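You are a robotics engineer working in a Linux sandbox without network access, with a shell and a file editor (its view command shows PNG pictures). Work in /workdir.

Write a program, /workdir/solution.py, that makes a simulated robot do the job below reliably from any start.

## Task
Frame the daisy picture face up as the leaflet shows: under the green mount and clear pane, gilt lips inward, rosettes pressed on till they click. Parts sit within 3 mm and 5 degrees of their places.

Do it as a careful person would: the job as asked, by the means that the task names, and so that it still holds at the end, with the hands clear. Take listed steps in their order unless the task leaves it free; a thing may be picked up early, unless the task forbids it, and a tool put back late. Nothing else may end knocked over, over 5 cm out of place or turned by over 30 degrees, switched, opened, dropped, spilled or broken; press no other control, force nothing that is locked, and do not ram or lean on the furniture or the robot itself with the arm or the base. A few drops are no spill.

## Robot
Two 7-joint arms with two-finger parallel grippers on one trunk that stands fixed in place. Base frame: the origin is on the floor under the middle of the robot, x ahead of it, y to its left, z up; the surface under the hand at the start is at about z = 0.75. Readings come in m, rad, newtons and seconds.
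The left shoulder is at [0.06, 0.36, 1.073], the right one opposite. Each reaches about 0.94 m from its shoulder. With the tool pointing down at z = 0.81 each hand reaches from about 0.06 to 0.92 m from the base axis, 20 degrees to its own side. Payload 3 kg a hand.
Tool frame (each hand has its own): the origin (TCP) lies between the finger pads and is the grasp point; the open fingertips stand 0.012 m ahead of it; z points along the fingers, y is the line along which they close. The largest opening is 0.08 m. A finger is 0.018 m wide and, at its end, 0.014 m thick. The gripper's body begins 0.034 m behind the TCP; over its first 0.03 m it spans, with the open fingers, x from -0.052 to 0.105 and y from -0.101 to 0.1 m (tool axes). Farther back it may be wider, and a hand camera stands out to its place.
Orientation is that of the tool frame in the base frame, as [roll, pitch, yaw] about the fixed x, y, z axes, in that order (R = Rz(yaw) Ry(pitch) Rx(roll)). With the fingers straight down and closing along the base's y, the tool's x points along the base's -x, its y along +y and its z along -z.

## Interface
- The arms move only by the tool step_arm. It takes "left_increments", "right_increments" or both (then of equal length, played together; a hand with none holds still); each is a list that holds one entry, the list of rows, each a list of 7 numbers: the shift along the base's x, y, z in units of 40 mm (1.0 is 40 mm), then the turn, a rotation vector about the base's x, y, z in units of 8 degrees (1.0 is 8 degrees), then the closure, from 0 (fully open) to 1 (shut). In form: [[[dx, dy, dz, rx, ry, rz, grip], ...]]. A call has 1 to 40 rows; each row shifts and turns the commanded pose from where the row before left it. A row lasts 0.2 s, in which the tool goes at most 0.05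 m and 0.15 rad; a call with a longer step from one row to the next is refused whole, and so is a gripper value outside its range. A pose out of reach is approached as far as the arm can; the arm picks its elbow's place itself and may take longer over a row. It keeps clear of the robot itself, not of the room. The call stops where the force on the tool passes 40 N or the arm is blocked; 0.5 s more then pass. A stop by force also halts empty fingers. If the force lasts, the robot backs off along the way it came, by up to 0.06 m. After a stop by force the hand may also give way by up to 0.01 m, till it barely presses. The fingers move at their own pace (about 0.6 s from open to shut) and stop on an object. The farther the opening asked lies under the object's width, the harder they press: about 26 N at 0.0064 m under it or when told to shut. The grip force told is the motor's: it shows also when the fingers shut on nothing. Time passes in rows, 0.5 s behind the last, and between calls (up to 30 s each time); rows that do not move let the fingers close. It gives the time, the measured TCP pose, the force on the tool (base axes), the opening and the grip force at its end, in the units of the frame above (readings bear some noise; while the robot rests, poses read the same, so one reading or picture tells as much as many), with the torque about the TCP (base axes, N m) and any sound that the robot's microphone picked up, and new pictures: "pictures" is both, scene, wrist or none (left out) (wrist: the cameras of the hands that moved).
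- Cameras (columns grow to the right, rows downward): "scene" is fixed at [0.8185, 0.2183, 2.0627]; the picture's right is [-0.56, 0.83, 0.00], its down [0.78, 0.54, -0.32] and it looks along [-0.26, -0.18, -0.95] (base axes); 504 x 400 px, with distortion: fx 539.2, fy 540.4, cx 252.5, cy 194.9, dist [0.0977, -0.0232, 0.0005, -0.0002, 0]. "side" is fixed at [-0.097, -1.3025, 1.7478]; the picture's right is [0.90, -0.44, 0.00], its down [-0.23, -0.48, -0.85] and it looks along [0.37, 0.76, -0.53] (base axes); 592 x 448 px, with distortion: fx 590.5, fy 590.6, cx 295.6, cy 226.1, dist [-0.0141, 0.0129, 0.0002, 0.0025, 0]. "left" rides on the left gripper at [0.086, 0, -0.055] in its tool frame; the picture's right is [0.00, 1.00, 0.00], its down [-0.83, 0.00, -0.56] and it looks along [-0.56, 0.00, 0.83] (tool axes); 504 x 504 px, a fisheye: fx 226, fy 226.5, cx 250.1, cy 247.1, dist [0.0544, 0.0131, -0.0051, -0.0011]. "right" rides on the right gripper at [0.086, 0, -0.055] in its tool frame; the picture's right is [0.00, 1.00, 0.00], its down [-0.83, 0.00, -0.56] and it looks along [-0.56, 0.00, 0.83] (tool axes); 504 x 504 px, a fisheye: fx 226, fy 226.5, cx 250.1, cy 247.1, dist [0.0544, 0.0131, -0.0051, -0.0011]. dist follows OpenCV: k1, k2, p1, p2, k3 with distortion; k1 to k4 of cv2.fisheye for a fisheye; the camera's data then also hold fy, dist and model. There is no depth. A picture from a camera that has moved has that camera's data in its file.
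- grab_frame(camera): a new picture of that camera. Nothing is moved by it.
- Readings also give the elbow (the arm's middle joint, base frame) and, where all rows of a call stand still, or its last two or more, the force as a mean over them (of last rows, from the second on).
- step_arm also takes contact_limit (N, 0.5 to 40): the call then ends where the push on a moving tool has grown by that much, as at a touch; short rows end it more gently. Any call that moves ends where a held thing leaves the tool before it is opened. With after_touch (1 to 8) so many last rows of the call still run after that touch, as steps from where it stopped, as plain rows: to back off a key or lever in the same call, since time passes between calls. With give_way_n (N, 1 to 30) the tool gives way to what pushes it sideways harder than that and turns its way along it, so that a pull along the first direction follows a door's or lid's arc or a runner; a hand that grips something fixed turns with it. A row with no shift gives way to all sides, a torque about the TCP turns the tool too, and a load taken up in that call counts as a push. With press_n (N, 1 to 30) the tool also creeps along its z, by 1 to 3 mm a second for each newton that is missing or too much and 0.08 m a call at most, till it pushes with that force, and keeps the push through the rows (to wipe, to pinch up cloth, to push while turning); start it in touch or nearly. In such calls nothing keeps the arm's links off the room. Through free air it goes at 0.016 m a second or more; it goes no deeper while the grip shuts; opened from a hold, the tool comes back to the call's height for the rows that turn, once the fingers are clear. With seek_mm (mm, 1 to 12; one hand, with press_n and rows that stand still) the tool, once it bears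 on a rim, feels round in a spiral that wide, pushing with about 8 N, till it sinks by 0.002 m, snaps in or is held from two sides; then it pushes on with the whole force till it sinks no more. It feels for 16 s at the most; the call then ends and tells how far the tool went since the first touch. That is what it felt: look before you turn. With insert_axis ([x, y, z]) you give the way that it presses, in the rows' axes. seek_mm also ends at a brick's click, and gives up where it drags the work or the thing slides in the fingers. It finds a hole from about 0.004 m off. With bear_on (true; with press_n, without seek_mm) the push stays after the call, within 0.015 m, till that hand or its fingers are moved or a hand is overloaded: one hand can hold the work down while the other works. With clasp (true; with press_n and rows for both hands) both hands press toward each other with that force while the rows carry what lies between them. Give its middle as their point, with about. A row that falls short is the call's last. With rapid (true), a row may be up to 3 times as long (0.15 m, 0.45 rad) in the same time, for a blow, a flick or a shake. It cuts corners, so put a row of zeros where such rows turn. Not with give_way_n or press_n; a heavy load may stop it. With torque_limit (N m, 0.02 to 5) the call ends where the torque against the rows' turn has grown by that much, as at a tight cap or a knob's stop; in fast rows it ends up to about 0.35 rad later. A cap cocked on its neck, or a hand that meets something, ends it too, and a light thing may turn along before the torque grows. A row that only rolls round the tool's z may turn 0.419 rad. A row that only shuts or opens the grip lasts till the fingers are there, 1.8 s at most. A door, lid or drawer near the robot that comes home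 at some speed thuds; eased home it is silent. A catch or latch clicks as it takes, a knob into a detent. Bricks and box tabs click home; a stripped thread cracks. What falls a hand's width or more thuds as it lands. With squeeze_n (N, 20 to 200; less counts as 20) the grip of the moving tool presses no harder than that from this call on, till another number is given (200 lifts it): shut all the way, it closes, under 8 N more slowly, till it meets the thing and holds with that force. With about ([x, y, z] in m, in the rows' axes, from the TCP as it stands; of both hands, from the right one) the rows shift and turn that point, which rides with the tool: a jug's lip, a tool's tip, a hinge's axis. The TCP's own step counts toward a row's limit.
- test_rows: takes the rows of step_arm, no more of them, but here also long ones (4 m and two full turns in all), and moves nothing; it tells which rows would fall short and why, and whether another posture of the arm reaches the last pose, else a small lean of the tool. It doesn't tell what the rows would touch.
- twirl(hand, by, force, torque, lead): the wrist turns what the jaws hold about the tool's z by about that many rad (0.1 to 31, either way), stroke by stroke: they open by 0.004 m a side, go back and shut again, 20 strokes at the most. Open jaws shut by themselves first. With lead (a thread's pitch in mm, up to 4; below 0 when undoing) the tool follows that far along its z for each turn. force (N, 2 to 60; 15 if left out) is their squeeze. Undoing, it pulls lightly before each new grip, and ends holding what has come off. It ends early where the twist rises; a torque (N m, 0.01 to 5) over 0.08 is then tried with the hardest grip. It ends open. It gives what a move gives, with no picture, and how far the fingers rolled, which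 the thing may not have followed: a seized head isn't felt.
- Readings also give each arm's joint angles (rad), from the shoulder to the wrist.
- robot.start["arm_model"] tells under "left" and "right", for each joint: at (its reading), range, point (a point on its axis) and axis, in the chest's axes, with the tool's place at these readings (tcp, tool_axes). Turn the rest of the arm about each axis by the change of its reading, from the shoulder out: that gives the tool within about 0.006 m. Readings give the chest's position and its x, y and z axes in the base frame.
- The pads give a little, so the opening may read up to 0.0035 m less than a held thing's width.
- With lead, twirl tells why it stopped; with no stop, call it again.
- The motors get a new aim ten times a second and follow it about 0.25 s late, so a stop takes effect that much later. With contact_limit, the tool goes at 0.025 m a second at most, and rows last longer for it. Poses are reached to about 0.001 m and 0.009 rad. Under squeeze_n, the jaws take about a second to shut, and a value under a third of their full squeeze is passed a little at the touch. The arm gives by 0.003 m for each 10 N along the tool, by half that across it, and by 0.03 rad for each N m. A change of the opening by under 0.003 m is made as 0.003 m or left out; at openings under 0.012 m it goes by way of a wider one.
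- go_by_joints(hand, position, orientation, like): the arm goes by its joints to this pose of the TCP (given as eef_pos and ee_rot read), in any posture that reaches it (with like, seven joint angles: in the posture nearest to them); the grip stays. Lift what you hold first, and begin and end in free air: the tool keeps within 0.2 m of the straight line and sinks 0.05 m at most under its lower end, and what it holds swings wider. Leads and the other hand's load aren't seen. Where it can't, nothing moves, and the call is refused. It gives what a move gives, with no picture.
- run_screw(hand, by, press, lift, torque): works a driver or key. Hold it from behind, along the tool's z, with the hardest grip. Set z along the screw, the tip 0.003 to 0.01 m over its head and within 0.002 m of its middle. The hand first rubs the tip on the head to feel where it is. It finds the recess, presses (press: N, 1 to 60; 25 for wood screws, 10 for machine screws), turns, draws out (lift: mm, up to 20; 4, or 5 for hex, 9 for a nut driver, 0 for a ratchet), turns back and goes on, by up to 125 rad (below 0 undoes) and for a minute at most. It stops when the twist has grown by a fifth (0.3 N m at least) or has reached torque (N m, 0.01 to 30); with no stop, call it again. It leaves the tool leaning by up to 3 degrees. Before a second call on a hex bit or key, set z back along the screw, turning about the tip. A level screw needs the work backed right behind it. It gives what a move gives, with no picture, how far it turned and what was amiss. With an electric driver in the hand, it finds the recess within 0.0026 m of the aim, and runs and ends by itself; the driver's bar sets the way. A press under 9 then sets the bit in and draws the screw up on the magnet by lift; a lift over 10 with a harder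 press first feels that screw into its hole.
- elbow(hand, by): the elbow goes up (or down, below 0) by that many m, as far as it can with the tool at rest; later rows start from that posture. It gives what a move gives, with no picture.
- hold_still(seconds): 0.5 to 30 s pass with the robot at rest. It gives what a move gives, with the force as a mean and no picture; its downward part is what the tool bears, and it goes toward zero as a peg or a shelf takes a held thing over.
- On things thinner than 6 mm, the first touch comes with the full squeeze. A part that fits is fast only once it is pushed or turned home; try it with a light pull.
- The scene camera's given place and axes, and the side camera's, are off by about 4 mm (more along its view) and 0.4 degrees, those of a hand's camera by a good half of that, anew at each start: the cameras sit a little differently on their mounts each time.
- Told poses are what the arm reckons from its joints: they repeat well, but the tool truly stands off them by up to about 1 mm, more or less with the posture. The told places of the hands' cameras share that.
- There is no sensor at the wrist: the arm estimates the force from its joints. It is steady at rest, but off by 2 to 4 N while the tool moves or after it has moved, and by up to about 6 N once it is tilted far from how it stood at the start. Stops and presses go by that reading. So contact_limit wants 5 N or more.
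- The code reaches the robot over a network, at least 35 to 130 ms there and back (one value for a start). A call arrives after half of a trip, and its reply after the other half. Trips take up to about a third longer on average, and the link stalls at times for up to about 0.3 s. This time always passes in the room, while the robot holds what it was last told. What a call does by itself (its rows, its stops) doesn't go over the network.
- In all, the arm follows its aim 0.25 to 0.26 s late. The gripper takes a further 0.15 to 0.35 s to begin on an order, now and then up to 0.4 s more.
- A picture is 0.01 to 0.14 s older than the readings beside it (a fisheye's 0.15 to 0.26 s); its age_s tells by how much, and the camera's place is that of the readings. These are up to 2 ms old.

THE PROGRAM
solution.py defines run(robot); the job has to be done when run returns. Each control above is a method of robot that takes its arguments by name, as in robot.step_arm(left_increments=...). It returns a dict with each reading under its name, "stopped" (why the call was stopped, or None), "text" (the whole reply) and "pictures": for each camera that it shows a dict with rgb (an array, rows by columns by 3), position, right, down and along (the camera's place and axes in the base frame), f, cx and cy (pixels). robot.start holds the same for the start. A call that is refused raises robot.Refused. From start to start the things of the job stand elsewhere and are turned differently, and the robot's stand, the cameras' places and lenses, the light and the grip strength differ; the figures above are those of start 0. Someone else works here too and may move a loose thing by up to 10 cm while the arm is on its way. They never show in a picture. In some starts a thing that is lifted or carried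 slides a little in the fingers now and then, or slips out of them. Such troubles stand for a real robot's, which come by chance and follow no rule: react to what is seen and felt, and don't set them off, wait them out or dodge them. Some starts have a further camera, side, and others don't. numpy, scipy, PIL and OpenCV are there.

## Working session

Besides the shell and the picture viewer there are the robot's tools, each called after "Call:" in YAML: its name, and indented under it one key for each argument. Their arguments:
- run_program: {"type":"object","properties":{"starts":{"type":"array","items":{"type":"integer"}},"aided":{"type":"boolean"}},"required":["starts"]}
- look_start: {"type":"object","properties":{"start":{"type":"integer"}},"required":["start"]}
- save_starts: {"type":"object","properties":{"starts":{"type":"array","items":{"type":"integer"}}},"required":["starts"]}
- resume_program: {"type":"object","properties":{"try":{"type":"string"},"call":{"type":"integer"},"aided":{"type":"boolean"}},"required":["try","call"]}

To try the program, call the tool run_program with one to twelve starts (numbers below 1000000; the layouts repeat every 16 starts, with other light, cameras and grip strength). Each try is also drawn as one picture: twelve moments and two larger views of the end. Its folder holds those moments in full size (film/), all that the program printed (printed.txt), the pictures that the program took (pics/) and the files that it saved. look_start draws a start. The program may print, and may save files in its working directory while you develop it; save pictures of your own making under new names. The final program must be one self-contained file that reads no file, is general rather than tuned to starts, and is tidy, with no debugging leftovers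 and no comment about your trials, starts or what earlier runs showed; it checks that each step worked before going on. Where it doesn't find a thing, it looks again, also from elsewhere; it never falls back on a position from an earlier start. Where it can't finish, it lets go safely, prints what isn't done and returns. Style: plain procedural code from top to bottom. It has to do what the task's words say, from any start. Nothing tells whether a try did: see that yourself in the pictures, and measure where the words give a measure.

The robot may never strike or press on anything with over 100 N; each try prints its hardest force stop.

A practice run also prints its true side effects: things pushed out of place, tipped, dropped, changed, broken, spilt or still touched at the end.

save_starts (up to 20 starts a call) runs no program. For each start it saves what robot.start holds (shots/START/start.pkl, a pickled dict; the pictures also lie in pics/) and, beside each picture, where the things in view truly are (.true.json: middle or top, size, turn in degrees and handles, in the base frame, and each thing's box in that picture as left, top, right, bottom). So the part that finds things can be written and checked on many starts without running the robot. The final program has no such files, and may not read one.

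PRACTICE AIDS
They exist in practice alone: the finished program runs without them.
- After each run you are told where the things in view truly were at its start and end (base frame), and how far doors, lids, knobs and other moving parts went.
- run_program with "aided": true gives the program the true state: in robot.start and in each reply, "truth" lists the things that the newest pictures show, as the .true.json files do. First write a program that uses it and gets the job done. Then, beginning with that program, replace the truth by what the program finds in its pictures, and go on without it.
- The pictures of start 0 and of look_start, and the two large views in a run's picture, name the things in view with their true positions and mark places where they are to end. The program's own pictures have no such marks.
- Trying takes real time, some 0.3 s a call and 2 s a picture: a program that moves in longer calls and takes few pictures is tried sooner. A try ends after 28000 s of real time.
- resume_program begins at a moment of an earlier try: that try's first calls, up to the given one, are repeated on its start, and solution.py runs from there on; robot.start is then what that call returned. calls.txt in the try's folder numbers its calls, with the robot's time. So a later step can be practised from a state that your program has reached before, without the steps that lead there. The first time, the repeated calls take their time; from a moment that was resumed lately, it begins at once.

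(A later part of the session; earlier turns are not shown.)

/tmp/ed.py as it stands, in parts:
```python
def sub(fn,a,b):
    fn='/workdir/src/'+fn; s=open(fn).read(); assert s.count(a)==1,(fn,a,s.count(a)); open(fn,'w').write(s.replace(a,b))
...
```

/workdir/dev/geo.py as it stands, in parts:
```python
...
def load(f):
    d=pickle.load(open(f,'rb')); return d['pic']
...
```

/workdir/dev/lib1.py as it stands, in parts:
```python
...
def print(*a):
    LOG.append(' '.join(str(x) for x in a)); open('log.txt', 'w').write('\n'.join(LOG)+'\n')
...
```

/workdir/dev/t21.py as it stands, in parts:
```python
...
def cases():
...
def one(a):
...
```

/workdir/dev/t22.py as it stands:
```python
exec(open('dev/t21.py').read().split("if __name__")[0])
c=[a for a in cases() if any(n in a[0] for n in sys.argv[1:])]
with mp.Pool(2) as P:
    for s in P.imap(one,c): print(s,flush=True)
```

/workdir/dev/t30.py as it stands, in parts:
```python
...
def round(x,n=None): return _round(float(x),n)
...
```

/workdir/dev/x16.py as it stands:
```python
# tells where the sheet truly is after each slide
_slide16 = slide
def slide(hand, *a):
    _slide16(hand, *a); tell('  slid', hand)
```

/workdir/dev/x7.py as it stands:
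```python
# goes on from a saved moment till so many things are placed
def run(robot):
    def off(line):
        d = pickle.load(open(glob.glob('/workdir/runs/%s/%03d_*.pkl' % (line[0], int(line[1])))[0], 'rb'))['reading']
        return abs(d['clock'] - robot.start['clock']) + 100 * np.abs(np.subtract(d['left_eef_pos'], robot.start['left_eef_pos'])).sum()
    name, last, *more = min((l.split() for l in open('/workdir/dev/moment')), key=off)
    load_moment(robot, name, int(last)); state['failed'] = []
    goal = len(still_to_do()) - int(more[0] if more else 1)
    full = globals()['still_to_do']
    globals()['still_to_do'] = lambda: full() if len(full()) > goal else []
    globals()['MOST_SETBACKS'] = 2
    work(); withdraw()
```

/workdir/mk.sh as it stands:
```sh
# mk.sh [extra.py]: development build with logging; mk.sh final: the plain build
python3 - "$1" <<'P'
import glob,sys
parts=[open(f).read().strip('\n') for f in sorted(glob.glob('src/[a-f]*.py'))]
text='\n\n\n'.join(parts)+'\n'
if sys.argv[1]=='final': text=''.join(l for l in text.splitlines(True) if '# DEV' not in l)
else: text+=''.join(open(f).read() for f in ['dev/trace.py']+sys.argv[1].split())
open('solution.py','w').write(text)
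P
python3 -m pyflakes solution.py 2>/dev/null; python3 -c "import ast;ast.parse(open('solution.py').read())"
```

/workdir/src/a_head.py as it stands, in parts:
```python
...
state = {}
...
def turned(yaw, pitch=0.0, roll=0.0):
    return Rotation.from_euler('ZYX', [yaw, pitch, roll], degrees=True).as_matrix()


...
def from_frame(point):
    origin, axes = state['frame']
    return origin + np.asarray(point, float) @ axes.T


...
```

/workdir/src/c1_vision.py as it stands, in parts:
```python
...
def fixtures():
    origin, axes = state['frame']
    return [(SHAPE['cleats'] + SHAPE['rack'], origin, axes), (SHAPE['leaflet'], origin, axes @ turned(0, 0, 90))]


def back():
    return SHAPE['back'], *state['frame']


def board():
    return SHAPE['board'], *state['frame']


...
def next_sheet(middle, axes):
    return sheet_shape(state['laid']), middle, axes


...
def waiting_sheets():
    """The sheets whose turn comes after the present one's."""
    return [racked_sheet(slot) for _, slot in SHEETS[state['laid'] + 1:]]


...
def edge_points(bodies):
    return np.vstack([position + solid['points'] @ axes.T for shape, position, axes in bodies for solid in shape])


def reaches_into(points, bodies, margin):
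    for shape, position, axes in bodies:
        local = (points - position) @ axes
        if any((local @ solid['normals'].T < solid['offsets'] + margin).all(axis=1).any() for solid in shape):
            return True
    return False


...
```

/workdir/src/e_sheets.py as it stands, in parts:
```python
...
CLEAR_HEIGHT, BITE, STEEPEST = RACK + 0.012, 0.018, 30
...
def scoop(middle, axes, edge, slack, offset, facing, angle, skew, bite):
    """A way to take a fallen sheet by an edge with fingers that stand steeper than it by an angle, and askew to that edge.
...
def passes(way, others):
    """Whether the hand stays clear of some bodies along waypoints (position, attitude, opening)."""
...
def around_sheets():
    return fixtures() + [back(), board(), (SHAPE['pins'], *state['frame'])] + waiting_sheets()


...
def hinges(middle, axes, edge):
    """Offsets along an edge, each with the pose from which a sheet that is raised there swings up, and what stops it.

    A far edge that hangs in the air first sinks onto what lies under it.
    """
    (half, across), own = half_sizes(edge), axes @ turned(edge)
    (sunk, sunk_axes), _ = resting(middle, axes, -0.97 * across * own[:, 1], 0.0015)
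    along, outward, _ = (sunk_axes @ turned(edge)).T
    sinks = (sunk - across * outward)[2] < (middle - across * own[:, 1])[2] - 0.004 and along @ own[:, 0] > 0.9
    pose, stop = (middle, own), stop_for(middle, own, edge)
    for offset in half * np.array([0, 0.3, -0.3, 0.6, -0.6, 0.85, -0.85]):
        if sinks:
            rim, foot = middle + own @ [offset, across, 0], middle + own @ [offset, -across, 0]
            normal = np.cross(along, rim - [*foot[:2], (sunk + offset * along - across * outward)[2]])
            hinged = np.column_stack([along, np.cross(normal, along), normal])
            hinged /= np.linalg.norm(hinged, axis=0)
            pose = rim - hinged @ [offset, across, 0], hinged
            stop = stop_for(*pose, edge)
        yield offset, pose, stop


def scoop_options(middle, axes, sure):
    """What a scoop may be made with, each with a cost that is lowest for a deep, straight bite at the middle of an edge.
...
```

Call:
resume_program:
  try: "019_start15"
  call: 58

```text
start 15: the program ran to its end; ended at 389 s after 130 calls; force stops 0; side effects: fr rosette1 on the floor; picture: runs/082_start15/film.png
truly, at the start (base frame, m): frame back middle [0.675, -0.03, 0.775], turned -90.0 degrees; finished daisy picture middle [0.665, 0.169, 0.851], turned 90.0 degrees; window mount middle [0.665, 0.224, 0.851], turned -90.0 degrees; acrylic pane middle [0.665, 0.269, 0.851], turned 90.0 degrees; long frame rail middle [0.73, -0.265, 0.769], turned -90.0 degrees; long frame rail middle [0.675, -0.265, 0.769], turned -90.0 degrees; short frame rail middle [0.571, -0.207, 0.769], turned -19.0 degrees; short frame rail middle [0.559, -0.327, 0.769], turned 91.0 degrees; corner rosette middle [0.518, 0.056, 0.768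], turned 85.0 degrees; corner rosette middle [0.498, 0.008, 0.764], turned -157.0 degrees; corner rosette middle [0.51, -0.087, 0.768], turned 148.0 degrees; corner rosette middle [0.626, -0.276, 0.768], turned 12.0 degrees
truly, at the end (base frame, m): frame back middle [0.662, -0.023, 0.775], turned -88.0 degrees; finished daisy picture middle [0.663, -0.023, 0.769], turned -88.0 degrees; window mount middle [0.643, 0.224, 0.851], turned 92.0 degrees; acrylic pane middle [0.642, 0.274, 0.851], turned 92.0 degrees; long frame rail middle [0.724, -0.257, 0.769], turned -88.0 degrees; long frame rail middle [0.67, -0.258, 0.769], turned -88.0 degrees; short frame rail middle [0.564, -0.204, 0.769], turned -17.0 degrees; short frame rail middle [0.556, -0.324, 0.769], turned 93.0 degrees; corner rosette middle [0.502, 0.057, 0.768], turned 87.0 degrees; corner rosette middle [0.398, -0.009, 0.006], turned -90.0 degrees; corner rosette middle [0.499, -0.086, 0.768], turned 150.0 degrees; corner rosette middle [0.621, -0.271, 0.768], turned 14.0 degrees
Setback: the fingers did not shut on the sheet
Setback: the fingers did not shut on the sheet
```

Call:
resume_program:
  try: "019_start27"
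  call: 91

```text
start 27: the program ran to its end; ended at 590 s after 162 calls; force stops 0; side effects: none; picture: runs/083_start27/film.png
truly, at the start (base frame, m): frame back middle [0.475, -0.08, 0.775], turned -90.0 degrees; finished daisy picture middle [0.465, 0.119, 0.851], turned 90.0 degrees; window mount middle [0.465, 0.174, 0.851], turned -90.0 degrees; acrylic pane middle [0.465, 0.219, 0.851], turned 90.0 degrees; long frame rail middle [0.589, -0.243, 0.769], turned 89.0 degrees; long frame rail middle [0.475, -0.315, 0.769], turned -90.0 degrees; short frame rail middle [0.42, -0.315, 0.769], turned -90.0 degrees; short frame rail middle [0.348, -0.328, 0.769], turned -123.0 degrees; corner rosette middle [0.528, 0.085, 0.768], turned 44.0 degrees; corner rosette middle [0.326, -0.224, 0.768], turned 112.0 degrees; corner rosette middle [0.306, -0.082, 0.768], turned 173.0 degrees; corner rosette middle [0.347, -0.011, 0.768], turned -162.0 degrees; leaflet middle [0.722, -0.08, 0.895], turned -90.0 degrees; framing drawing board middle [0.565, -0.08, 0.773], turned -90.0 degrees
truly, at the end (base frame, m): frame back middle [0.476, -0.08, 0.775], turned -90.0 degrees; finished daisy picture middle [0.476, -0.081, 0.769], turned -90.0 degrees; window mount middle [0.476, -0.08, 0.771], turned -90.0 degrees; acrylic pane middle [0.465, 0.219, 0.851], turned 90.0 degrees; long frame rail middle [0.589, -0.243, 0.769], turned 89.0 degrees; long frame rail middle [0.475, -0.315, 0.769], turned -90.0 degrees; short frame rail middle [0.42, -0.315, 0.769], turned -90.0 degrees; short frame rail middle [0.348, -0.328, 0.769], turned -123.0 degrees; corner rosette middle [0.528, 0.085, 0.768], turned 44.0 degrees; corner rosette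 middle [0.326, -0.224, 0.768], turned 112.0 degrees; corner rosette middle [0.306, -0.082, 0.768], turned 173.0 degrees; corner rosette middle [0.347, -0.011, 0.768], turned -162.0 degrees; daisy card set middle [0.59, -0.757, 0.759], turned -93.0 degrees
Setback: the fingers did not shut on the sheet
```

```bash
cd /workdir && for r in $(ls runs | tail -3); do echo == $r; grep -v "follow" runs/$r/log.txt | cut -c1-150; done
```

```text
== 081_start28
 122.4 racked False
 133.6   fallen 0.88 0 [-9.5, 181.3, 38.0] [-0.   0.2 30.9]
 147.3    refused right [491.8, -28.3, 812.1] [ 90.   0. -36.] 22 (row 14: joint 6 at its end (1 is at the shoulder); short by 0.051 m and 0.0 rad; an
 147.3   plan left 90 [90, 0.05, -1.0, 24.0, -0.0, 0.018, 0, [0.0, 0.0, 0.0]] [-90.  31.  66.]
 164.9    free take_fallen [0.1, -1.2, 0.1] [0.3, 0.4, 1.1]
 171.6   swung 7.8
 184.7   sheet in hand 0.99 [0.8, 2.6, -0.2] [-0.1  0.   5.7] [-0.6, 1.2, -1.4]
 193.8    free stand_in_pocket [-0.1, -0.1, 0.0] [0.8, 0.2, -0.6]
 220.8   felt 0.5
 228.8   felt 0.7
 233.2   twist -0.1 1.00
 233.2   twist -1.8 0.49
== 082_start15
 111.4 racked False
 121.7   fallen 0.92 0 [4.9, 184.5, 38.7] [-5.6 -0.4 31.1]
 135.7   plan right 90 [90, -0.025, 1.0, 42.0, -0.0, 0.018, 0, [-4.0, 15.0, -15.0]] [ 94.  -9. -43.]
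 155.3    free take_fallen [-0.5, -0.7, -0.3] [2.4, 0.9, -1.3]
 165.2   swung 0.0
 167.3 RAISE next_step Setback('the fingers did not shut on the sheet')
 192.1 racked False
 202.2   fallen 0.94 0 [23.4, 176.3, 39.3] [ 0.2  6.8 24.1]
 216.1   plan right 90 [90, 0.025, 1.0, 12.0, -0.0, 0.018, 0, [-2.0, 4.0, -9.0]] [ 94.  -5. -55.]
 232.9    free take_fallen [-0.3, -0.9, 0.1] [2.9, 1.0, -0.8]
 238.3   swung 8.6
 240.7 RAISE next_step Setback('the fingers did not shut on the sheet')
 241.8    touch withdraw [-0.3, 0.4, 117.1] [2.7, -1.3, -2.4]
 267.5 racked False
 277.4   fallen 0.94 0 [25.8, 176.4, 38.3] [ 1.   5.6 23.6]
 290.6   plan right 90 [90, -0.025, 1.0, 30.0, -0.0, 0.018, 0, [-5.0, 8.0, -19.0]] [ 95.  -4. -44.]
 306.9    free take_fallen [-0.4, -0.3, 1.0] [0.3, 1.9, -2.5]
 314.6   swung 4.7
 317.1    TEXT take_fallen ['heard: thud']
 326.4   sheet in hand 0.99 [-16.0, -8.5, 0.4] [ 0.1 -0.  -1.2] [-4.6, 3.1, 1.5]
 335.1    free stand_in_pocket [-0.0, 0.7, -0.2] [2.0, 0.0, -1.5]
 371.8   felt -0.1
 379.8   felt -0.2
 383.9   twist 1.6 1.00
 383.9   twist -5.5 0.26
== 083_start27
 185.6 racked False
 195.6   fallen 0.85 0 [-30.2, 193.6, 20.5] [  4.5 -10.4   9.9]
 215.2   fallen 0.87 0 [-30.4, 193.6, 20.6] [  4.4 -10.6   9.9]
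 241.7   plan left [[-0.6, 7.8, 0.0]] [-84.   0.   0.] [-22.8, 121.1, 8.1] 0.04
 261.9    touch slide [0.3, -1.0, 4.6] [-1.0, -0.1, 1.2]
 287.5   fallen 0.87 0 [-27.3, 196.7, 21.0] [  0.4 -10.3  10.4]
 302.4   plan left [[-15.6, -0.1, -0.0]] [-88.   0.   0.] [-24.9, 123.9, 7.9] 0.04
 332.3    touch slide [-0.0, -0.0, 4.9] [0.0, -0.7, 0.7]
 357.8   fallen 0.85 0 [-41.2, 193.5, 13.9] [-0.1 -0.2 12.8]
 377.8   fallen 0.88 0 [-41.3, 193.4, 14.1] [-0.1 -0.3 13. ]
 408.2   plan right 90 [90, 0.05, 1.0, 48.0, 0.0, 0.018, 0, [0.0, 0.0, 0.0]] [ 90. -13. -42.]
 422.3    free take_fallen [0.9, 0.6, 0.3] [-0.9, -1.8, -1.1]
 434.8   swung 0.0
 437.6 RAISE next_step Setback('the fingers did not shut on the sheet')
 462.8 racked False
 472.8   fallen 0.86 0 [-42.5, 192.3, 13.9] [-0.4 -0.2 12.8]
 486.7   plan right 90 [90, 0.025, 1.0, 36.0, 0.0, 0.012, 0, [0.0, 3.0, -5.0]] [ 92.  -1. -45.]
 500.1    free take_fallen [0.5, 0.2, -0.7] [-0.3, -2.0, -0.6]
 508.7   swung 1.7
 521.1   sheet in hand 0.92 [-1.2, -1.9, 0.0] [ 0.  -0.  -2.7] [0.6, -0.9, -0.1]
 530.9    free stand_in_pocket [-0.1, -0.7, 0.9] [-1.2, -1.7, -1.0]
 571.9   felt -0.4
 579.7   felt -0.3
 584.1   twist 1.3 0.50
 584.1   twist -0.1 0.93
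```

```bash
cd /workdir && cut -c1-150 runs/082_start15/log.txt | grep "follow"; sed -n 60,200p runs/082_start15/calls.txt | cut -c1-160 | awk 'NR>=20 && NR<=75'
```

```text
 179.2   follow [-0.2, -0.5, -0.0] -0.03 145
 182.0   follow [0.2, 0.3, -0.0] -0.00 148
 255.0   follow [-7.8, 4.0, 0.0] 0.47 174
 258.0   follow [-0.3, 0.2, -0.0] 0.49 149
 383.9   follow [-4.8, 3.2, -0.0] 2.08 145
79 144.7 s test_rows
80 149.0 s step_arm
81 151.6 s step_arm
82 155.3 s step_arm
83 156.7 s step_arm
84 164.0 s step_arm
85 164.1 s grab_frame
86 165.2 s step_arm
87 167.3 s step_arm
88 172.9 s step_arm
89 178.2 s step_arm
90 179.2 s hold_still
91 179.2 s grab_frame
92 180.9 s step_arm
93 182.0 s hold_still
94 182.0 s grab_frame
95 184.7 s step_arm
96 185.7 s hold_still
97 185.8 s grab_frame
98 187.8 s step_arm
99 188.9 s hold_still
100 188.9 s grab_frame
101 191.1 s step_arm
102 192.1 s hold_still
103 192.2 s grab_frame
104 195.0 s step_arm
105 196.0 s hold_still
106 196.1 s grab_frame
107 198.0 s step_arm
108 199.1 s hold_still
109 199.1 s grab_frame
110 201.2 s step_arm
111 202.2 s hold_still
112 202.3 s grab_frame
113 216.1 s step_arm
114 221.8 s test_rows
115 227.0 s step_arm
116 229.3 s step_arm
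117 232.9 s step_arm
118 234.2 s step_arm
119 237.1 s step_arm
120 237.2 s grab_frame
121 238.3 s step_arm
122 240.7 s step_arm
123 241.8 s step_arm
124 243.3 s step_arm
125 249.4 s step_arm
126 254.0 s step_arm
127 255.0 s hold_still
128 255.1 s grab_frame
129 256.9 s step_arm
130 258.0 s hold_still
131 258.0 s grab_frame
132 260.5 s step_arm
133 261.5 s hold_still
134 261.6 s grab_frame
```

View /workdir/runs/082_start15/film.png

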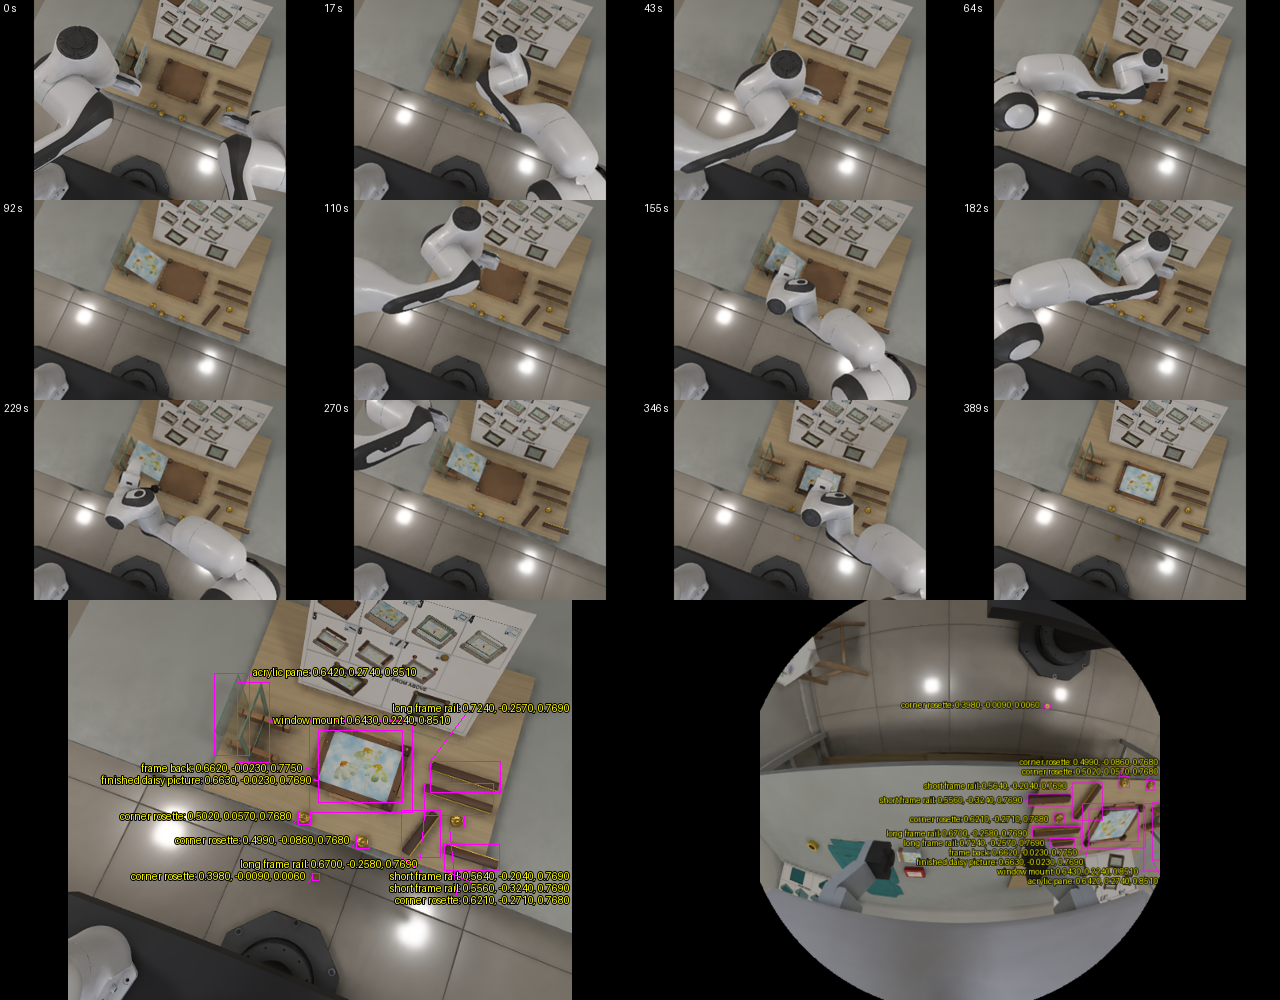

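```bash
cd /workdir && python3 - <<'E'
exec(open('/tmp/ed.py').read())
sub('e_sheets.py',"""    A far edge that hangs in the air first sinks onto what lies under it.
""","""    A far edge that hangs in the air first sinks onto what lies under it, unless the sheet leans on another one.
""")
sub('e_sheets.py',"""-0.97 * across * own[:, 1], 0.0015)
    along, outward, _ = (sunk_axes @ turned(edge)).T
    sinks = (sunk - across * outward)[2] < (middle - across * own[:, 1])[2] - 0.004 and along @ own[:, 0] > 0.9
""","""-0.95 * across * own[:, 1], 0.004)
    along, outward, _ = (sunk_axes @ turned(edge)).T
    leaning = reaches_into(edge_points([next_sheet(middle, axes)]), waiting_sheets(), 0.006)
    sinks = (sunk - across * outward)[2] < (middle - across * own[:, 1])[2] - 0.004 and not leaning
""")
E
sh mk.sh "dev/x4.py dev/x7.py dev/x16.py"; awk 'length>132 && !/# DEV/ {print FILENAME": "FNR": "length}' src/*.py; python3 dev/t22.py 018_start20 018_start23 018_start28 019_start15 020_start3 041_start118 083_start27 082_start15 080_start118 040_start15 018_start15
```

```text
018_start15 L2 [-8, 183, 26, -1, 0, 16]: scoop left [0, 0.0, 1.0, 24.0, 0.0, 0.018, 3, [0.0, 0.0, 0.0]] 1s
018_start20 L1 [-12, 260, 98, 0, 0, 56]: scoop right [90, 0.0, 1.0, 0.0, -30.0, 0.018, 0, [0.0, 0.0, 0.0]] 0s
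018_start23 L0 [-10, 228, 104, 0, 0, 65]: scoop right [90, -0.025, 1.0, 0.0, -30.0, 0.018, 0, [0.0, 0.0, 0.0]] 1s
018_start28 L0 [-9, 181, 38, 0, 0, 31]: unsure right [90, 0.05, 1.0, 24.0, -0.0, 0.018, 0, [0.0, 0.0, 0.0]] 4s
019_start15 L0 [5, 185, 38, -6, 0, 31]: unsure right [90, -0.025, 1.0, 42.0, -30.0, 0.018, 0, [0.0, 0.0, 0.0]] 8s
020_start3 L1 [-6, 170, 100, 1, 0, -68]: scoop left [180, 0.0, 1.0, 0.0, 0.0, 0.018, 0, [0.0, 0.0, 0.0]] 0s
040_start15 L1 [28, 96, 12, -8, -5, -8]: scoop left [180, 0.0, 1.0, 36.0, 0.0, 0.007, 6, [0.0, -1.0, -3.0]] 2s
041_start118 L1 [-46, 201, 13, -4, 0, 13]: scoop right [90, 0.05, 1.0, 48.0, 0.0, 0.018, 0, [0.0, 0.0, 0.0]] 2s
041_start118 L1 [-35, 195, 23, 0, 26, 0]: scoop right [90, 0.0, 1.0, 12.0, 0.0, 0.018, 0, [0.0, 0.0, 0.0]] 1s
080_start118 L1 [-37, 191, 28, -3, 0, 24]: scoop right [90, 0.071, 1.0, 18.0, -30.0, 0.012, 0, [0.0, 0.0, 0.0]] 2s
082_start15 L0 [23, 176, 39, 0, 7, 24]: unsure right [90, 0.025, 1.0, 24.0, -0.0, 0.018, 0, [0.0, 0.0, 0.0]] 4s
```

```bash
cd /workdir && python3 - <<'E'
exec(open('/tmp/ed.py').read())
sub('e_sheets.py',"-0.95 * across * own[:, 1], 0.004)","-0.9 * across * own[:, 1], 0.004)")
E
sh mk.sh "dev/x4.py dev/x7.py dev/x16.py"; python3 dev/t22.py 041_start118 070_start147 080_start118 040_start15 018_start15; cat > dev/t23.py <<'E'
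exec(open('dev/t21.py').read().split("if __name__")[0])
f,v=[a for a in cases() if '019_start15' in a[0]][0]
d=pickle.load(open(f,'rb')); state.update(copy.deepcopy(d['state'])); state['failed']=[]
pose=from_frame(v[:3]/1000),turned(*v[3:]); room=around_sheets()
for c,edge,o in sorted(scoop_options(*pose,False),key=lambda o:o[0]):
    if edge!=90 or o[-1]!=BITE or o[6]>36: continue
    p=scoop(*o)
    why=[]
    for nm,others in (('wait',waiting_sheets()),('rack',fixtures()),('board',[board()]),('back',[back()])):
        for part in ('approach','swing'):
            if not passes(p[part][::-1] if part=='approach' else p[part],others): why.append(nm+':'+part[0])
    if len(why)<=1 or (o[6] in (18,24) and o[5]==1): print(np.round(o[4:],3),why)
E
python3 dev/t23.py | head -70
```

```text
018_start15 L2 [-8, 183, 26, -1, 0, 16]: scoop left [0, 0.0, 1.0, 24.0, 0.0, 0.018, 3, [0.0, 0.0, 0.0]] 1s
040_start15 L1 [28, 96, 12, -8, -5, -8]: scoop left [180, 0.0, 1.0, 36.0, 0.0, 0.007, 6, [0.0, -1.0, -3.0]] 2s
041_start118 L1 [-46, 201, 13, -4, 0, 13]: scoop right [90, 0.05, 1.0, 24.0, 0.0, 0.007, 3, [1.0, 2.0, -3.0]] 3s
041_start118 L1 [-35, 195, 23, 0, 26, 0]: scoop right [90, 0.0, 1.0, 12.0, 0.0, 0.018, 0, [0.0, 0.0, 0.0]] 1s
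070_start147 L1 [-11, 194, 14, 0, 0, 13]: nudge left ([-29.0, -0.0, 0.0], [8.0, 271.0, 28.0], [90.0, -32.0, 0.0]) 35s
070_start147 L1 [-47, 193, 14, 1, 0, 13]: scoop right [90, 0.05, 1.0, 30.0, 0.0, 0.012, 3, [1.0, 3.0, -3.0]] 3s
080_start118 L1 [-37, 191, 28, -3, 0, 24]: scoop right [90, 0.071, 1.0, 18.0, -30.0, 0.012, 0, [0.0, 0.0, 0.0]] 2s
[  0.      1.     18.    -30.      0.018] ['wait:a', 'wait:s', 'rack:a', 'rack:s', 'board:a', 'board:s', 'back:a']
[  0.      1.     18.    -45.      0.018] ['wait:a', 'wait:s', 'rack:a', 'rack:s', 'board:a', 'board:s']
[ 0.     1.    24.    -0.     0.018] ['wait:a', 'wait:s', 'rack:a', 'rack:s', 'board:a', 'board:s', 'back:a', 'back:s']
[  0.025   1.     18.    -30.      0.018] ['wait:a', 'wait:s', 'rack:a', 'board:a']
[ -0.025   1.     18.    -30.      0.018] ['wait:a', 'wait:s', 'rack:a', 'rack:s', 'board:a', 'board:s', 'back:a', 'back:s']
[  0.      1.     24.    -30.      0.018] ['wait:a', 'rack:a', 'rack:s', 'board:a', 'board:s']
[  0.025   1.     18.    -45.      0.018] ['wait:a', 'wait:s', 'rack:a']
[ -0.025   1.     18.    -45.      0.018] ['wait:a', 'wait:s', 'rack:a', 'rack:s', 'board:a', 'board:s', 'back:a', 'back:s']
[  0.      1.     24.    -45.      0.018] ['wait:a', 'wait:s', 'rack:a', 'rack:s', 'board:a']
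[ 0.025  1.    24.    -0.     0.018] ['rack:a', 'board:a']
[-0.025  1.    24.    -0.     0.018] ['wait:a', 'wait:s', 'rack:a', 'rack:s', 'board:a', 'board:s', 'back:a', 'back:s']
[  0.05    1.     18.    -30.      0.018] ['wait:a', 'wait:s']
[ -0.05    1.     18.    -30.      0.018] ['wait:a', 'wait:s', 'rack:a', 'rack:s', 'board:a', 'board:s', 'back:a', 'back:s']
[  0.025   1.     24.    -30.      0.018] ['wait:a', 'wait:s', 'rack:a']
[ -0.025   1.     24.    -30.      0.018] ['wait:a', 'wait:s', 'rack:a', 'rack:s', 'board:a', 'board:s', 'back:a', 'back:s']
[  0.05    1.     18.    -45.      0.018] ['wait:a', 'wait:s']
[ -0.05    1.     18.    -45.      0.018] ['wait:a', 'wait:s', 'rack:a', 'rack:s', 'board:a', 'board:s', 'back:a', 'back:s']
[  0.025   1.     24.    -45.      0.018] ['wait:a', 'wait:s', 'rack:a']
[ -0.025   1.     24.    -45.      0.018] ['wait:a', 'wait:s', 'rack:a', 'rack:s', 'board:a', 'board:s', 'back:a']
[ 0.05   1.    24.    -0.     0.018] ['wait:a', 'wait:s']
[-0.05   1.    24.    -0.     0.018] ['wait:a', 'wait:s', 'rack:a', 'rack:s', 'board:a', 'board:s', 'back:a', 'back:s']
[ 0.025  1.    30.    -0.     0.018] ['rack:a']
[  0.071   1.     18.    -30.      0.018] ['wait:a', 'wait:s']
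[ -0.071   1.     18.    -30.      0.018] ['wait:a', 'wait:s', 'rack:a', 'rack:s', 'board:a', 'board:s', 'back:a', 'back:s']
[  0.071   1.     18.    -45.      0.018] ['wait:a', 'wait:s']
[ -0.071   1.     18.    -45.      0.018] ['wait:a', 'wait:s', 'rack:a', 'rack:s', 'board:a', 'board:s', 'back:a', 'back:s']
[  0.05    1.     24.    -30.      0.018] ['wait:a', 'wait:s']
[ -0.05    1.     24.    -30.      0.018] ['wait:a', 'wait:s', 'rack:a', 'rack:s', 'board:a', 'board:s', 'back:a', 'back:s']
[ 0.071  1.    24.    -0.     0.018] ['wait:a', 'wait:s']
[-0.071  1.    24.    -0.     0.018] ['wait:a', 'wait:s', 'rack:a', 'rack:s', 'board:a', 'board:s', 'back:a', 'back:s']
[  0.05    1.     24.    -45.      0.018] ['wait:a', 'wait:s']
[ -0.05    1.     24.    -45.      0.018] ['wait:a', 'wait:s', 'rack:a', 'rack:s', 'board:a', 'board:s', 'back:a', 'back:s']
[ 0.025  1.    36.    -0.     0.018] ['rack:a']
[  0.071   1.     24.    -30.      0.018] ['wait:a', 'wait:s']
[ -0.071   1.     24.    -30.      0.018] ['wait:a', 'wait:s', 'rack:a', 'rack:s', 'board:a', 'board:s', 'back:a', 'back:s']
[  0.071   1.     24.    -45.      0.018] ['wait:a', 'wait:s']
[ -0.071   1.     24.    -45.      0.018] ['wait:a', 'wait:s', 'rack:a', 'rack:s', 'board:a', 'board:s', 'back:a', 'back:s']
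[ -0.025   1.     36.    -30.      0.018] ['rack:a']
```

Call:
resume_program:
  try: "019_start15"
  call: 58

```text
start 15: the program ran to its end; ended at 320 s after 93 calls; force stops 0; side effects: none; picture: runs/084_start15/film.png
truly, at the start (base frame, m): frame back middle [0.675, -0.03, 0.775], turned -90.0 degrees; finished daisy picture middle [0.665, 0.169, 0.851], turned 90.0 degrees; window mount middle [0.665, 0.224, 0.851], turned -90.0 degrees; acrylic pane middle [0.665, 0.269, 0.851], turned 90.0 degrees; long frame rail middle [0.73, -0.265, 0.769], turned -90.0 degrees; long frame rail middle [0.675, -0.265, 0.769], turned -90.0 degrees; short frame rail middle [0.571, -0.207, 0.769], turned -19.0 degrees; short frame rail middle [0.559, -0.327, 0.769], turned 91.0 degrees; corner rosette middle [0.518, 0.056, 0.768], turned 85.0 degrees; corner rosette middle [0.498, 0.008, 0.764], turned -157.0 degrees; corner rosette middle [0.51, -0.087, 0.768], turned 148.0 degrees; corner rosette middle [0.626, -0.276, 0.768], turned 12.0 degrees
truly, at the end (base frame, m): frame back middle [0.676, -0.031, 0.775], turned -90.0 degrees; finished daisy picture middle [0.675, -0.031, 0.769], turned -90.0 degrees; window mount middle [0.665, 0.225, 0.851], turned -90.0 degrees; acrylic pane middle [0.665, 0.269, 0.851], turned 90.0 degrees; long frame rail middle [0.73, -0.265, 0.769], turned -90.0 degrees; long frame rail middle [0.675, -0.265, 0.769], turned -90.0 degrees; short frame rail middle [0.571, -0.207, 0.769], turned -19.0 degrees; short frame rail middle [0.559, -0.327, 0.769], turned 91.0 degrees; corner rosette middle [0.518, 0.056, 0.768], turned 85.0 degrees; corner rosette middle [0.497, 0.008, 0.764], turned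 -157.0 degrees; corner rosette middle [0.51, -0.087, 0.768], turned 148.0 degrees; corner rosette middle [0.626, -0.276, 0.768], turned 12.0 degrees
Setback: the fingers did not shut on the sheet
```

Call:
resume_program:
  try: "018_start23"
  call: 57

```text
start 23: the program ran to its end; ended at 337 s after 128 calls; force stops 1, the hardest at 47 N; side effects: none; picture: runs/085_start23/film.png
truly, at the start (base frame, m): frame back middle [0.475, -0.03, 0.775], turned -90.0 degrees; finished daisy picture middle [0.465, 0.169, 0.851], turned 90.0 degrees; window mount middle [0.465, 0.224, 0.851], turned -90.0 degrees; acrylic pane middle [0.465, 0.269, 0.851], turned 90.0 degrees; long frame rail middle [0.585, -0.311, 0.769], turned 95.0 degrees; long frame rail middle [0.475, -0.265, 0.769], turned -90.0 degrees; short frame rail middle [0.42, -0.265, 0.769], turned -90.0 degrees; short frame rail middle [0.326, -0.27, 0.769], turned 123.0 degrees; corner rosette middle [0.508, 0.116, 0.768], turned 94.0 degrees; corner rosette middle [0.298, 0.03, 0.764], turned -90.0 degrees; corner rosette middle [0.341, -0.061, 0.768], turned -90.0 degrees; corner rosette middle [0.368, -0.358, 0.768], turned -138.0 degrees; leaflet middle [0.722, -0.03, 0.895], turned -90.0 degrees; framing drawing board middle [0.565, -0.03, 0.773], turned -90.0 degrees
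truly, at the end (base frame, m): frame back middle [0.475, -0.032, 0.775], turned -90.0 degrees; finished daisy picture middle [0.509, 0.127, 0.794], turned -47.0 degrees; window mount middle [0.467, 0.223, 0.851], turned -90.0 degrees; acrylic pane middle [0.465, 0.267, 0.851], turned 90.0 degrees; long frame rail middle [0.585, -0.312, 0.769], turned 95.0 degrees; long frame rail middle [0.475, -0.266, 0.769], turned -90.0 degrees; short frame rail middle [0.42, -0.266, 0.769], turned -90.0 degrees; short frame rail middle [0.326, -0.272, 0.769], turned 123.0 degrees; corner rosette middle [0.529, 0.085, 0.768], turned 78.0 degrees; corner rosette middle [0.295, 0.029, 0.763], turned -93.0 degrees; corner rosette middle [0.341, -0.063, 0.768], turned -90.0 degrees; corner rosette middle [0.369, -0.36, 0.768], turned -138.0 degrees; daisy card set middle [0.59, -0.707, 0.759], turned -93.0 degrees; red paint tin middle [0.69, -0.707, 0.76], turned -87.0 degrees; teal gift box left front ear middle [0.609, -0.809, 0.751], turned to 0.0 degrees (shut 90.0, open 0.0)
truly, parts that move: teal gift box left front ear turns from 90 (shut) to 0 (open) degrees: 0 at the start, 0 to 0 on the way, 0 at the end
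Setback: the right hand was stopped: stopped in row 5 (right hand): the force on the tool passed its limit at 47 N (the readings are from after the stop); the commanded pose is now the measured one
Setback: the right hand did not reach its place
Setback: the fingers did not shut on the sheet
```

Call:
resume_program:
  try: "061_start147"
  call: 88

```text
start 147: the program ran to its end; ended at 788 s after 215 calls; force stops 0; side effects: none; picture: runs/086_start147/film.png
truly, at the start (base frame, m): frame back middle [0.525, 0.07, 0.775], turned -90.0 degrees; finished daisy picture middle [0.515, 0.268, 0.851], turned 90.0 degrees; window mount middle [0.515, 0.324, 0.851], turned -90.0 degrees; acrylic pane middle [0.515, 0.368, 0.851], turned 90.0 degrees; long frame rail middle [0.628, -0.239, 0.769], turned 20.0 degrees; long frame rail middle [0.525, -0.165, 0.769], turned -90.0 degrees; short frame rail middle [0.457, -0.152, 0.769], turned -124.0 degrees; short frame rail middle [0.361, -0.208, 0.769], turned 107.0 degrees; corner rosette middle [0.396, 0.233, 0.768], turned 26.0 degrees; corner rosette middle [0.384, -0.022, 0.768], turned -180.0 degrees; corner rosette middle [0.464, -0.067, 0.768], turned 86.0 degrees; corner rosette middle [0.347, -0.114, 0.763], turned -151.0 degrees; leaflet middle [0.772, 0.07, 0.895], turned -90.0 degrees; framing drawing board middle [0.615, 0.07, 0.773], turned -90.0 degrees
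truly, at the end (base frame, m): frame back middle [0.525, 0.07, 0.775], turned -90.0 degrees; finished daisy picture middle [0.525, 0.07, 0.769], turned -90.0 degrees; window mount middle [0.525, 0.07, 0.771], turned -90.0 degrees; acrylic pane middle [0.515, 0.373, 0.851], turned -90.0 degrees; long frame rail middle [0.628, -0.239, 0.769], turned 20.0 degrees; long frame rail middle [0.525, -0.165, 0.769], turned -90.0 degrees; short frame rail middle [0.457, -0.152, 0.769], turned -124.0 degrees; short frame rail middle [0.361, -0.208, 0.769], turned 107.0 degrees; corner rosette middle [0.396, 0.233, 0.768], turned 26.0 degrees; corner rosette middle [0.384, -0.022, 0.768], turned -180.0 degrees; corner rosette middle [0.464, -0.067, 0.768], turned 86.0 degrees; corner rosette middle [0.347, -0.114, 0.763], turned -152.0 degrees; daisy card set middle [0.64, -0.607, 0.759], turned -93.0 degrees; teal gift box left front ear middle [0.659, -0.71, 0.751], turned to 0.0 degrees (shut 90.0, open 0.0)
truly, parts that move: teal gift box left front ear turns from 90 (shut) to 0 (open) degrees: 0 at the start, 0 to 0 on the way, 0 at the end
Setback: the fingers did not shut on the sheet
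```

```bash
cd /workdir && for r in $(ls runs | tail -3); do echo == $r; grep -v "refused\|touch slide\|racked" runs/$r/log.txt | awk '!/follow/ || /follow \[-?[1-9]/' | cut -c1-150; done
```

```text
== 084_start15
 121.3   fallen 0.91 0 [5.2, 184.7, 38.8] [-5.6 -0.4 31.1]
 134.5   plan right 90 [90, -0.025, 1.0, 42.0, -30.0, 0.018, 0, [0.0, 0.0, 0.0]] [ 62.  -9. -41.]
 153.2    free take_fallen [-0.5, -0.1, -0.4] [1.0, 2.4, 0.0]
 162.9   swung 0.0
 165.7 RAISE next_step Setback('the fingers did not shut on the sheet')
 199.5   fallen 0.95 0 [81.9, 173.2, 43.2] [-11.4   3.9  32. ]
 212.8   plan left 0 [0, 0.0, -1.0, 54.0, 0.0, 0.018, 0, [0.0, 0.0, 0.0]] [169.  -4.   4.]
 230.1    free take_fallen [-0.5, -0.2, 0.2] [-2.9, -0.4, 0.5]
 247.4   swung 1.3
 260.8   sheet in hand 0.99 [-2.5, -4.1, 0.1] [-0.  -0.   3.4] [0.6, -0.3, -1.5]
 269.1    free stand_in_pocket [-0.5, -0.1, -0.7] [-4.2, -1.5, -0.6]
 299.8   felt -0.1
 307.2   felt -0.5
 311.4   twist 0.5 1.00
 311.4   twist 0.3 1.00
== 085_start23
 121.7   fallen 0.89 0 [-9.9, 228.4, 104.0] [-0.  -0.1 64.8]
 135.0   plan right 90 [90, -0.025, 1.0, 12.0, -30.0, 0.018, 0, [0.0, 0.0, 0.0]] [ 43. -48. -38.]
 165.9    free take_fallen [0.1, -0.4, 0.2] [-1.0, -0.1, 2.4]
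 171.8   swung 5.5
 174.4    TEXT bring_to_pocket ['stopped in row 5 (right hand): the force on the tool passed its limit at 47 N (the readings are from after the']
 174.4 RAISE move Setback('the right hand was stopped: stopped in row 5 (right hand): the force on the tool passed its limit at 47 N (the readings are
 175.5    touch withdraw [-1.0, 1.1, 116.5] [-1.8, 1.1, 2.9]
 209.5   fallen 0.93 0 [-20.7, 189.5, 39.2] [16.4 -0.5 31.2]
 222.9   plan right 90 [90, 0.05, 1.0, 24.0, -0.0, 0.018, 0, [0.0, 0.0, 0.0]] [107. -31. -67.]
 239.8    free take_fallen [-0.4, 0.1, 0.1] [-1.6, 0.3, 0.3]
 246.5   swung 2.0
 249.8    TEXT bring_to_pocket ['right hand out of reach, approached as far as the arm can: row 1 (row 1: joint 6 at its end (1 is at the shoul']
 249.8 RAISE move Setback('the right hand did not reach its place')
 252.9    touch withdraw [-0.4, -0.5, 117.0] [-1.0, 0.9, 1.3]
 290.7   fallen 0.94 0 [6.2, 167.8, 24.1] [37.3 -6.8  8.6]
 302.8   plan right 90 [90, 0.05, 1.0, 54.0, 0.0, 0.018, 0, [0.0, 0.0, 0.0]] [128.  -9. -43.]
 316.3    free take_fallen [-0.8, -0.8, -1.1] [-0.3, 0.2, 2.1]
 329.2   swung 0.6
 330.8 RAISE next_step Setback('the fingers did not shut on the sheet')
== 086_start147
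 196.4   fallen 0.88 0 [-11.6, 217.9, 13.5] [ 0.1  0.7 12.9]
 210.3   plan left [[0.1, -25.4, -0.0]] [-90.   0.   0.] [-11.6, 145.8, -3.1] 0.04
 278.4   fallen 0.85 0 [-11.7, 195.2, 13.7] [ 0.3  0.2 12.7]
 298.1   fallen 0.86 0 [-11.7, 195.3, 13.7] [ 0.4  0.4 12.7]
 325.4   plan right 90 [90, 0.05, 1.0, 48.0, 0.0, 0.018, 0, [0.0, 0.0, 0.0]] [ 90. -13. -42.]
 348.0    free take_fallen [0.1, -0.0, 0.0] [-4.2, -2.5, 1.2]
 359.1   swung 0.0
 361.9 RAISE next_step Setback('the fingers did not shut on the sheet')
 396.4   fallen 0.85 0 [5.5, 193.3, 21.0] [-1.7  9.9 10.3]
 415.5   fallen 0.85 0 [5.5, 193.3, 21.2] [-1.8 10.  10.2]
 441.1   plan left [[0.3, 9.8, 0.0]] [-94.   0.   0.] [0.9, 120.5, 8.3] 0.04
 488.0   fallen 0.87 0 [3.1, 198.1, 21.8] [ 1.9 10.1 11. ]
 501.6   plan left [[0.4, -11.7, 0.0]] [-90.   0.   0.] [3.0, 125.4, 7.9] 0.04
 570.5   fallen 0.89 0 [4.0, 187.0, 28.0] [ 0.2  0.2 23.5]
 585.8   plan right [[-13.7, -0.0, -0.0]] [90.  0.  0.] [4.1, 119.1, -1.6] 0.04
 656.5   fallen 0.90 0 [-5.1, 187.8, 27.5] [ 0.5  0.6 22.8]
 671.0   plan left 90 [90, 0.071, -1.0, 24.0, -0.0, 0.018, 0, [0.0, 0.0, 0.0]] [-90.  23.  65.]
 709.4    free take_fallen [-0.2, 0.7, -0.2] [3.1, 0.0, -0.1]
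 716.2   swung 1.9
 730.3   sheet in hand 0.91 [-0.3, 1.1, 0.0] [-0.  -0.   0.5] [0.0, 0.3, 0.1]
 741.0    free stand_in_pocket [-0.6, 0.1, -0.6] [2.7, 1.3, -2.0]
 769.5   felt -0.1
 777.0   felt 0.3
 781.3   twist 0.2 0.90
 781.3   twist 0.1 0.94
 781.3   follow [-1.1, 1.3, 0.1] 0.38 141
```

```bash
cd /workdir && ls runs/085_start23/film runs/085_start23/pics | tr '\n' ' '; sed -n 75,100p runs/085_start23/calls.txt; cat runs/085_start23/printed.txt | cut -c1-200
```

```text
runs/085_start23/film: 00_0s.png 01_17s.png 02_37s.png 03_65s.png 04_86s.png 05_102s.png 06_121s.png 07_152s.png 08_181s.png 09_236s.png 10_283s.png 11_337s.png  runs/085_start23/pics: 073_left.json 073_left.png 078_left.json 078_left.png 082_left.json 082_left.png 085_left.json 085_left.png 089_left.json 089_left.png 092_left.json 092_left.png 096_left.json 096_left.png 119_right.json 119_right.png 129_left.json 129_left.png 132_left.json 132_left.png 136_left.json 136_left.png 139_left.json 139_left.png 142_left.json 142_left.png 146_left.json 146_left.png 149_left.json 149_left.png 152_left.json 152_left.png 173_right.json 173_right.png 184_left.json 184_left.png 187_left.json 187_left.png 190_left.json 190_left.png 193_left.json 193_left.png 196_left.json 196_left.png 200_left.json 200_left.png 203_left.json 203_left.png 206_left.json 206_left.png 217_right.json 217_right.png 75 121.7 s hold_still
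76 121.8 s grab_frame
77 135.0 s step_arm
78 136.0 s test_rows
79 137.1 s test_rows
80 138.6 s test_rows
81 140.1 s test_rows
82 142.0 s test_rows
83 142.4 s test_rows
84 142.8 s test_rows
85 144.4 s test_rows
86 152.4 s test_rows
87 153.7 s test_rows
88 155.3 s test_rows
89 159.8 s step_arm
90 162.2 s step_arm
91 165.9 s step_arm
92 167.1 s step_arm
93 170.8 s step_arm
94 170.8 s grab_frame
95 171.8 s step_arm
96 173.0 s step_arm
97 174.4 s step_arm
98 175.5 s step_arm
99 176.6 s step_arm
100 181.4 s step_arm
Setback: the right hand was stopped: stopped in row 5 (right hand): the force on the tool passed its limit at 47 N (the readings are from after the stop); the commanded pose is now the measured one
Setback: the right hand did not reach its place
Setback: the fingers did not shut on the sheet
```

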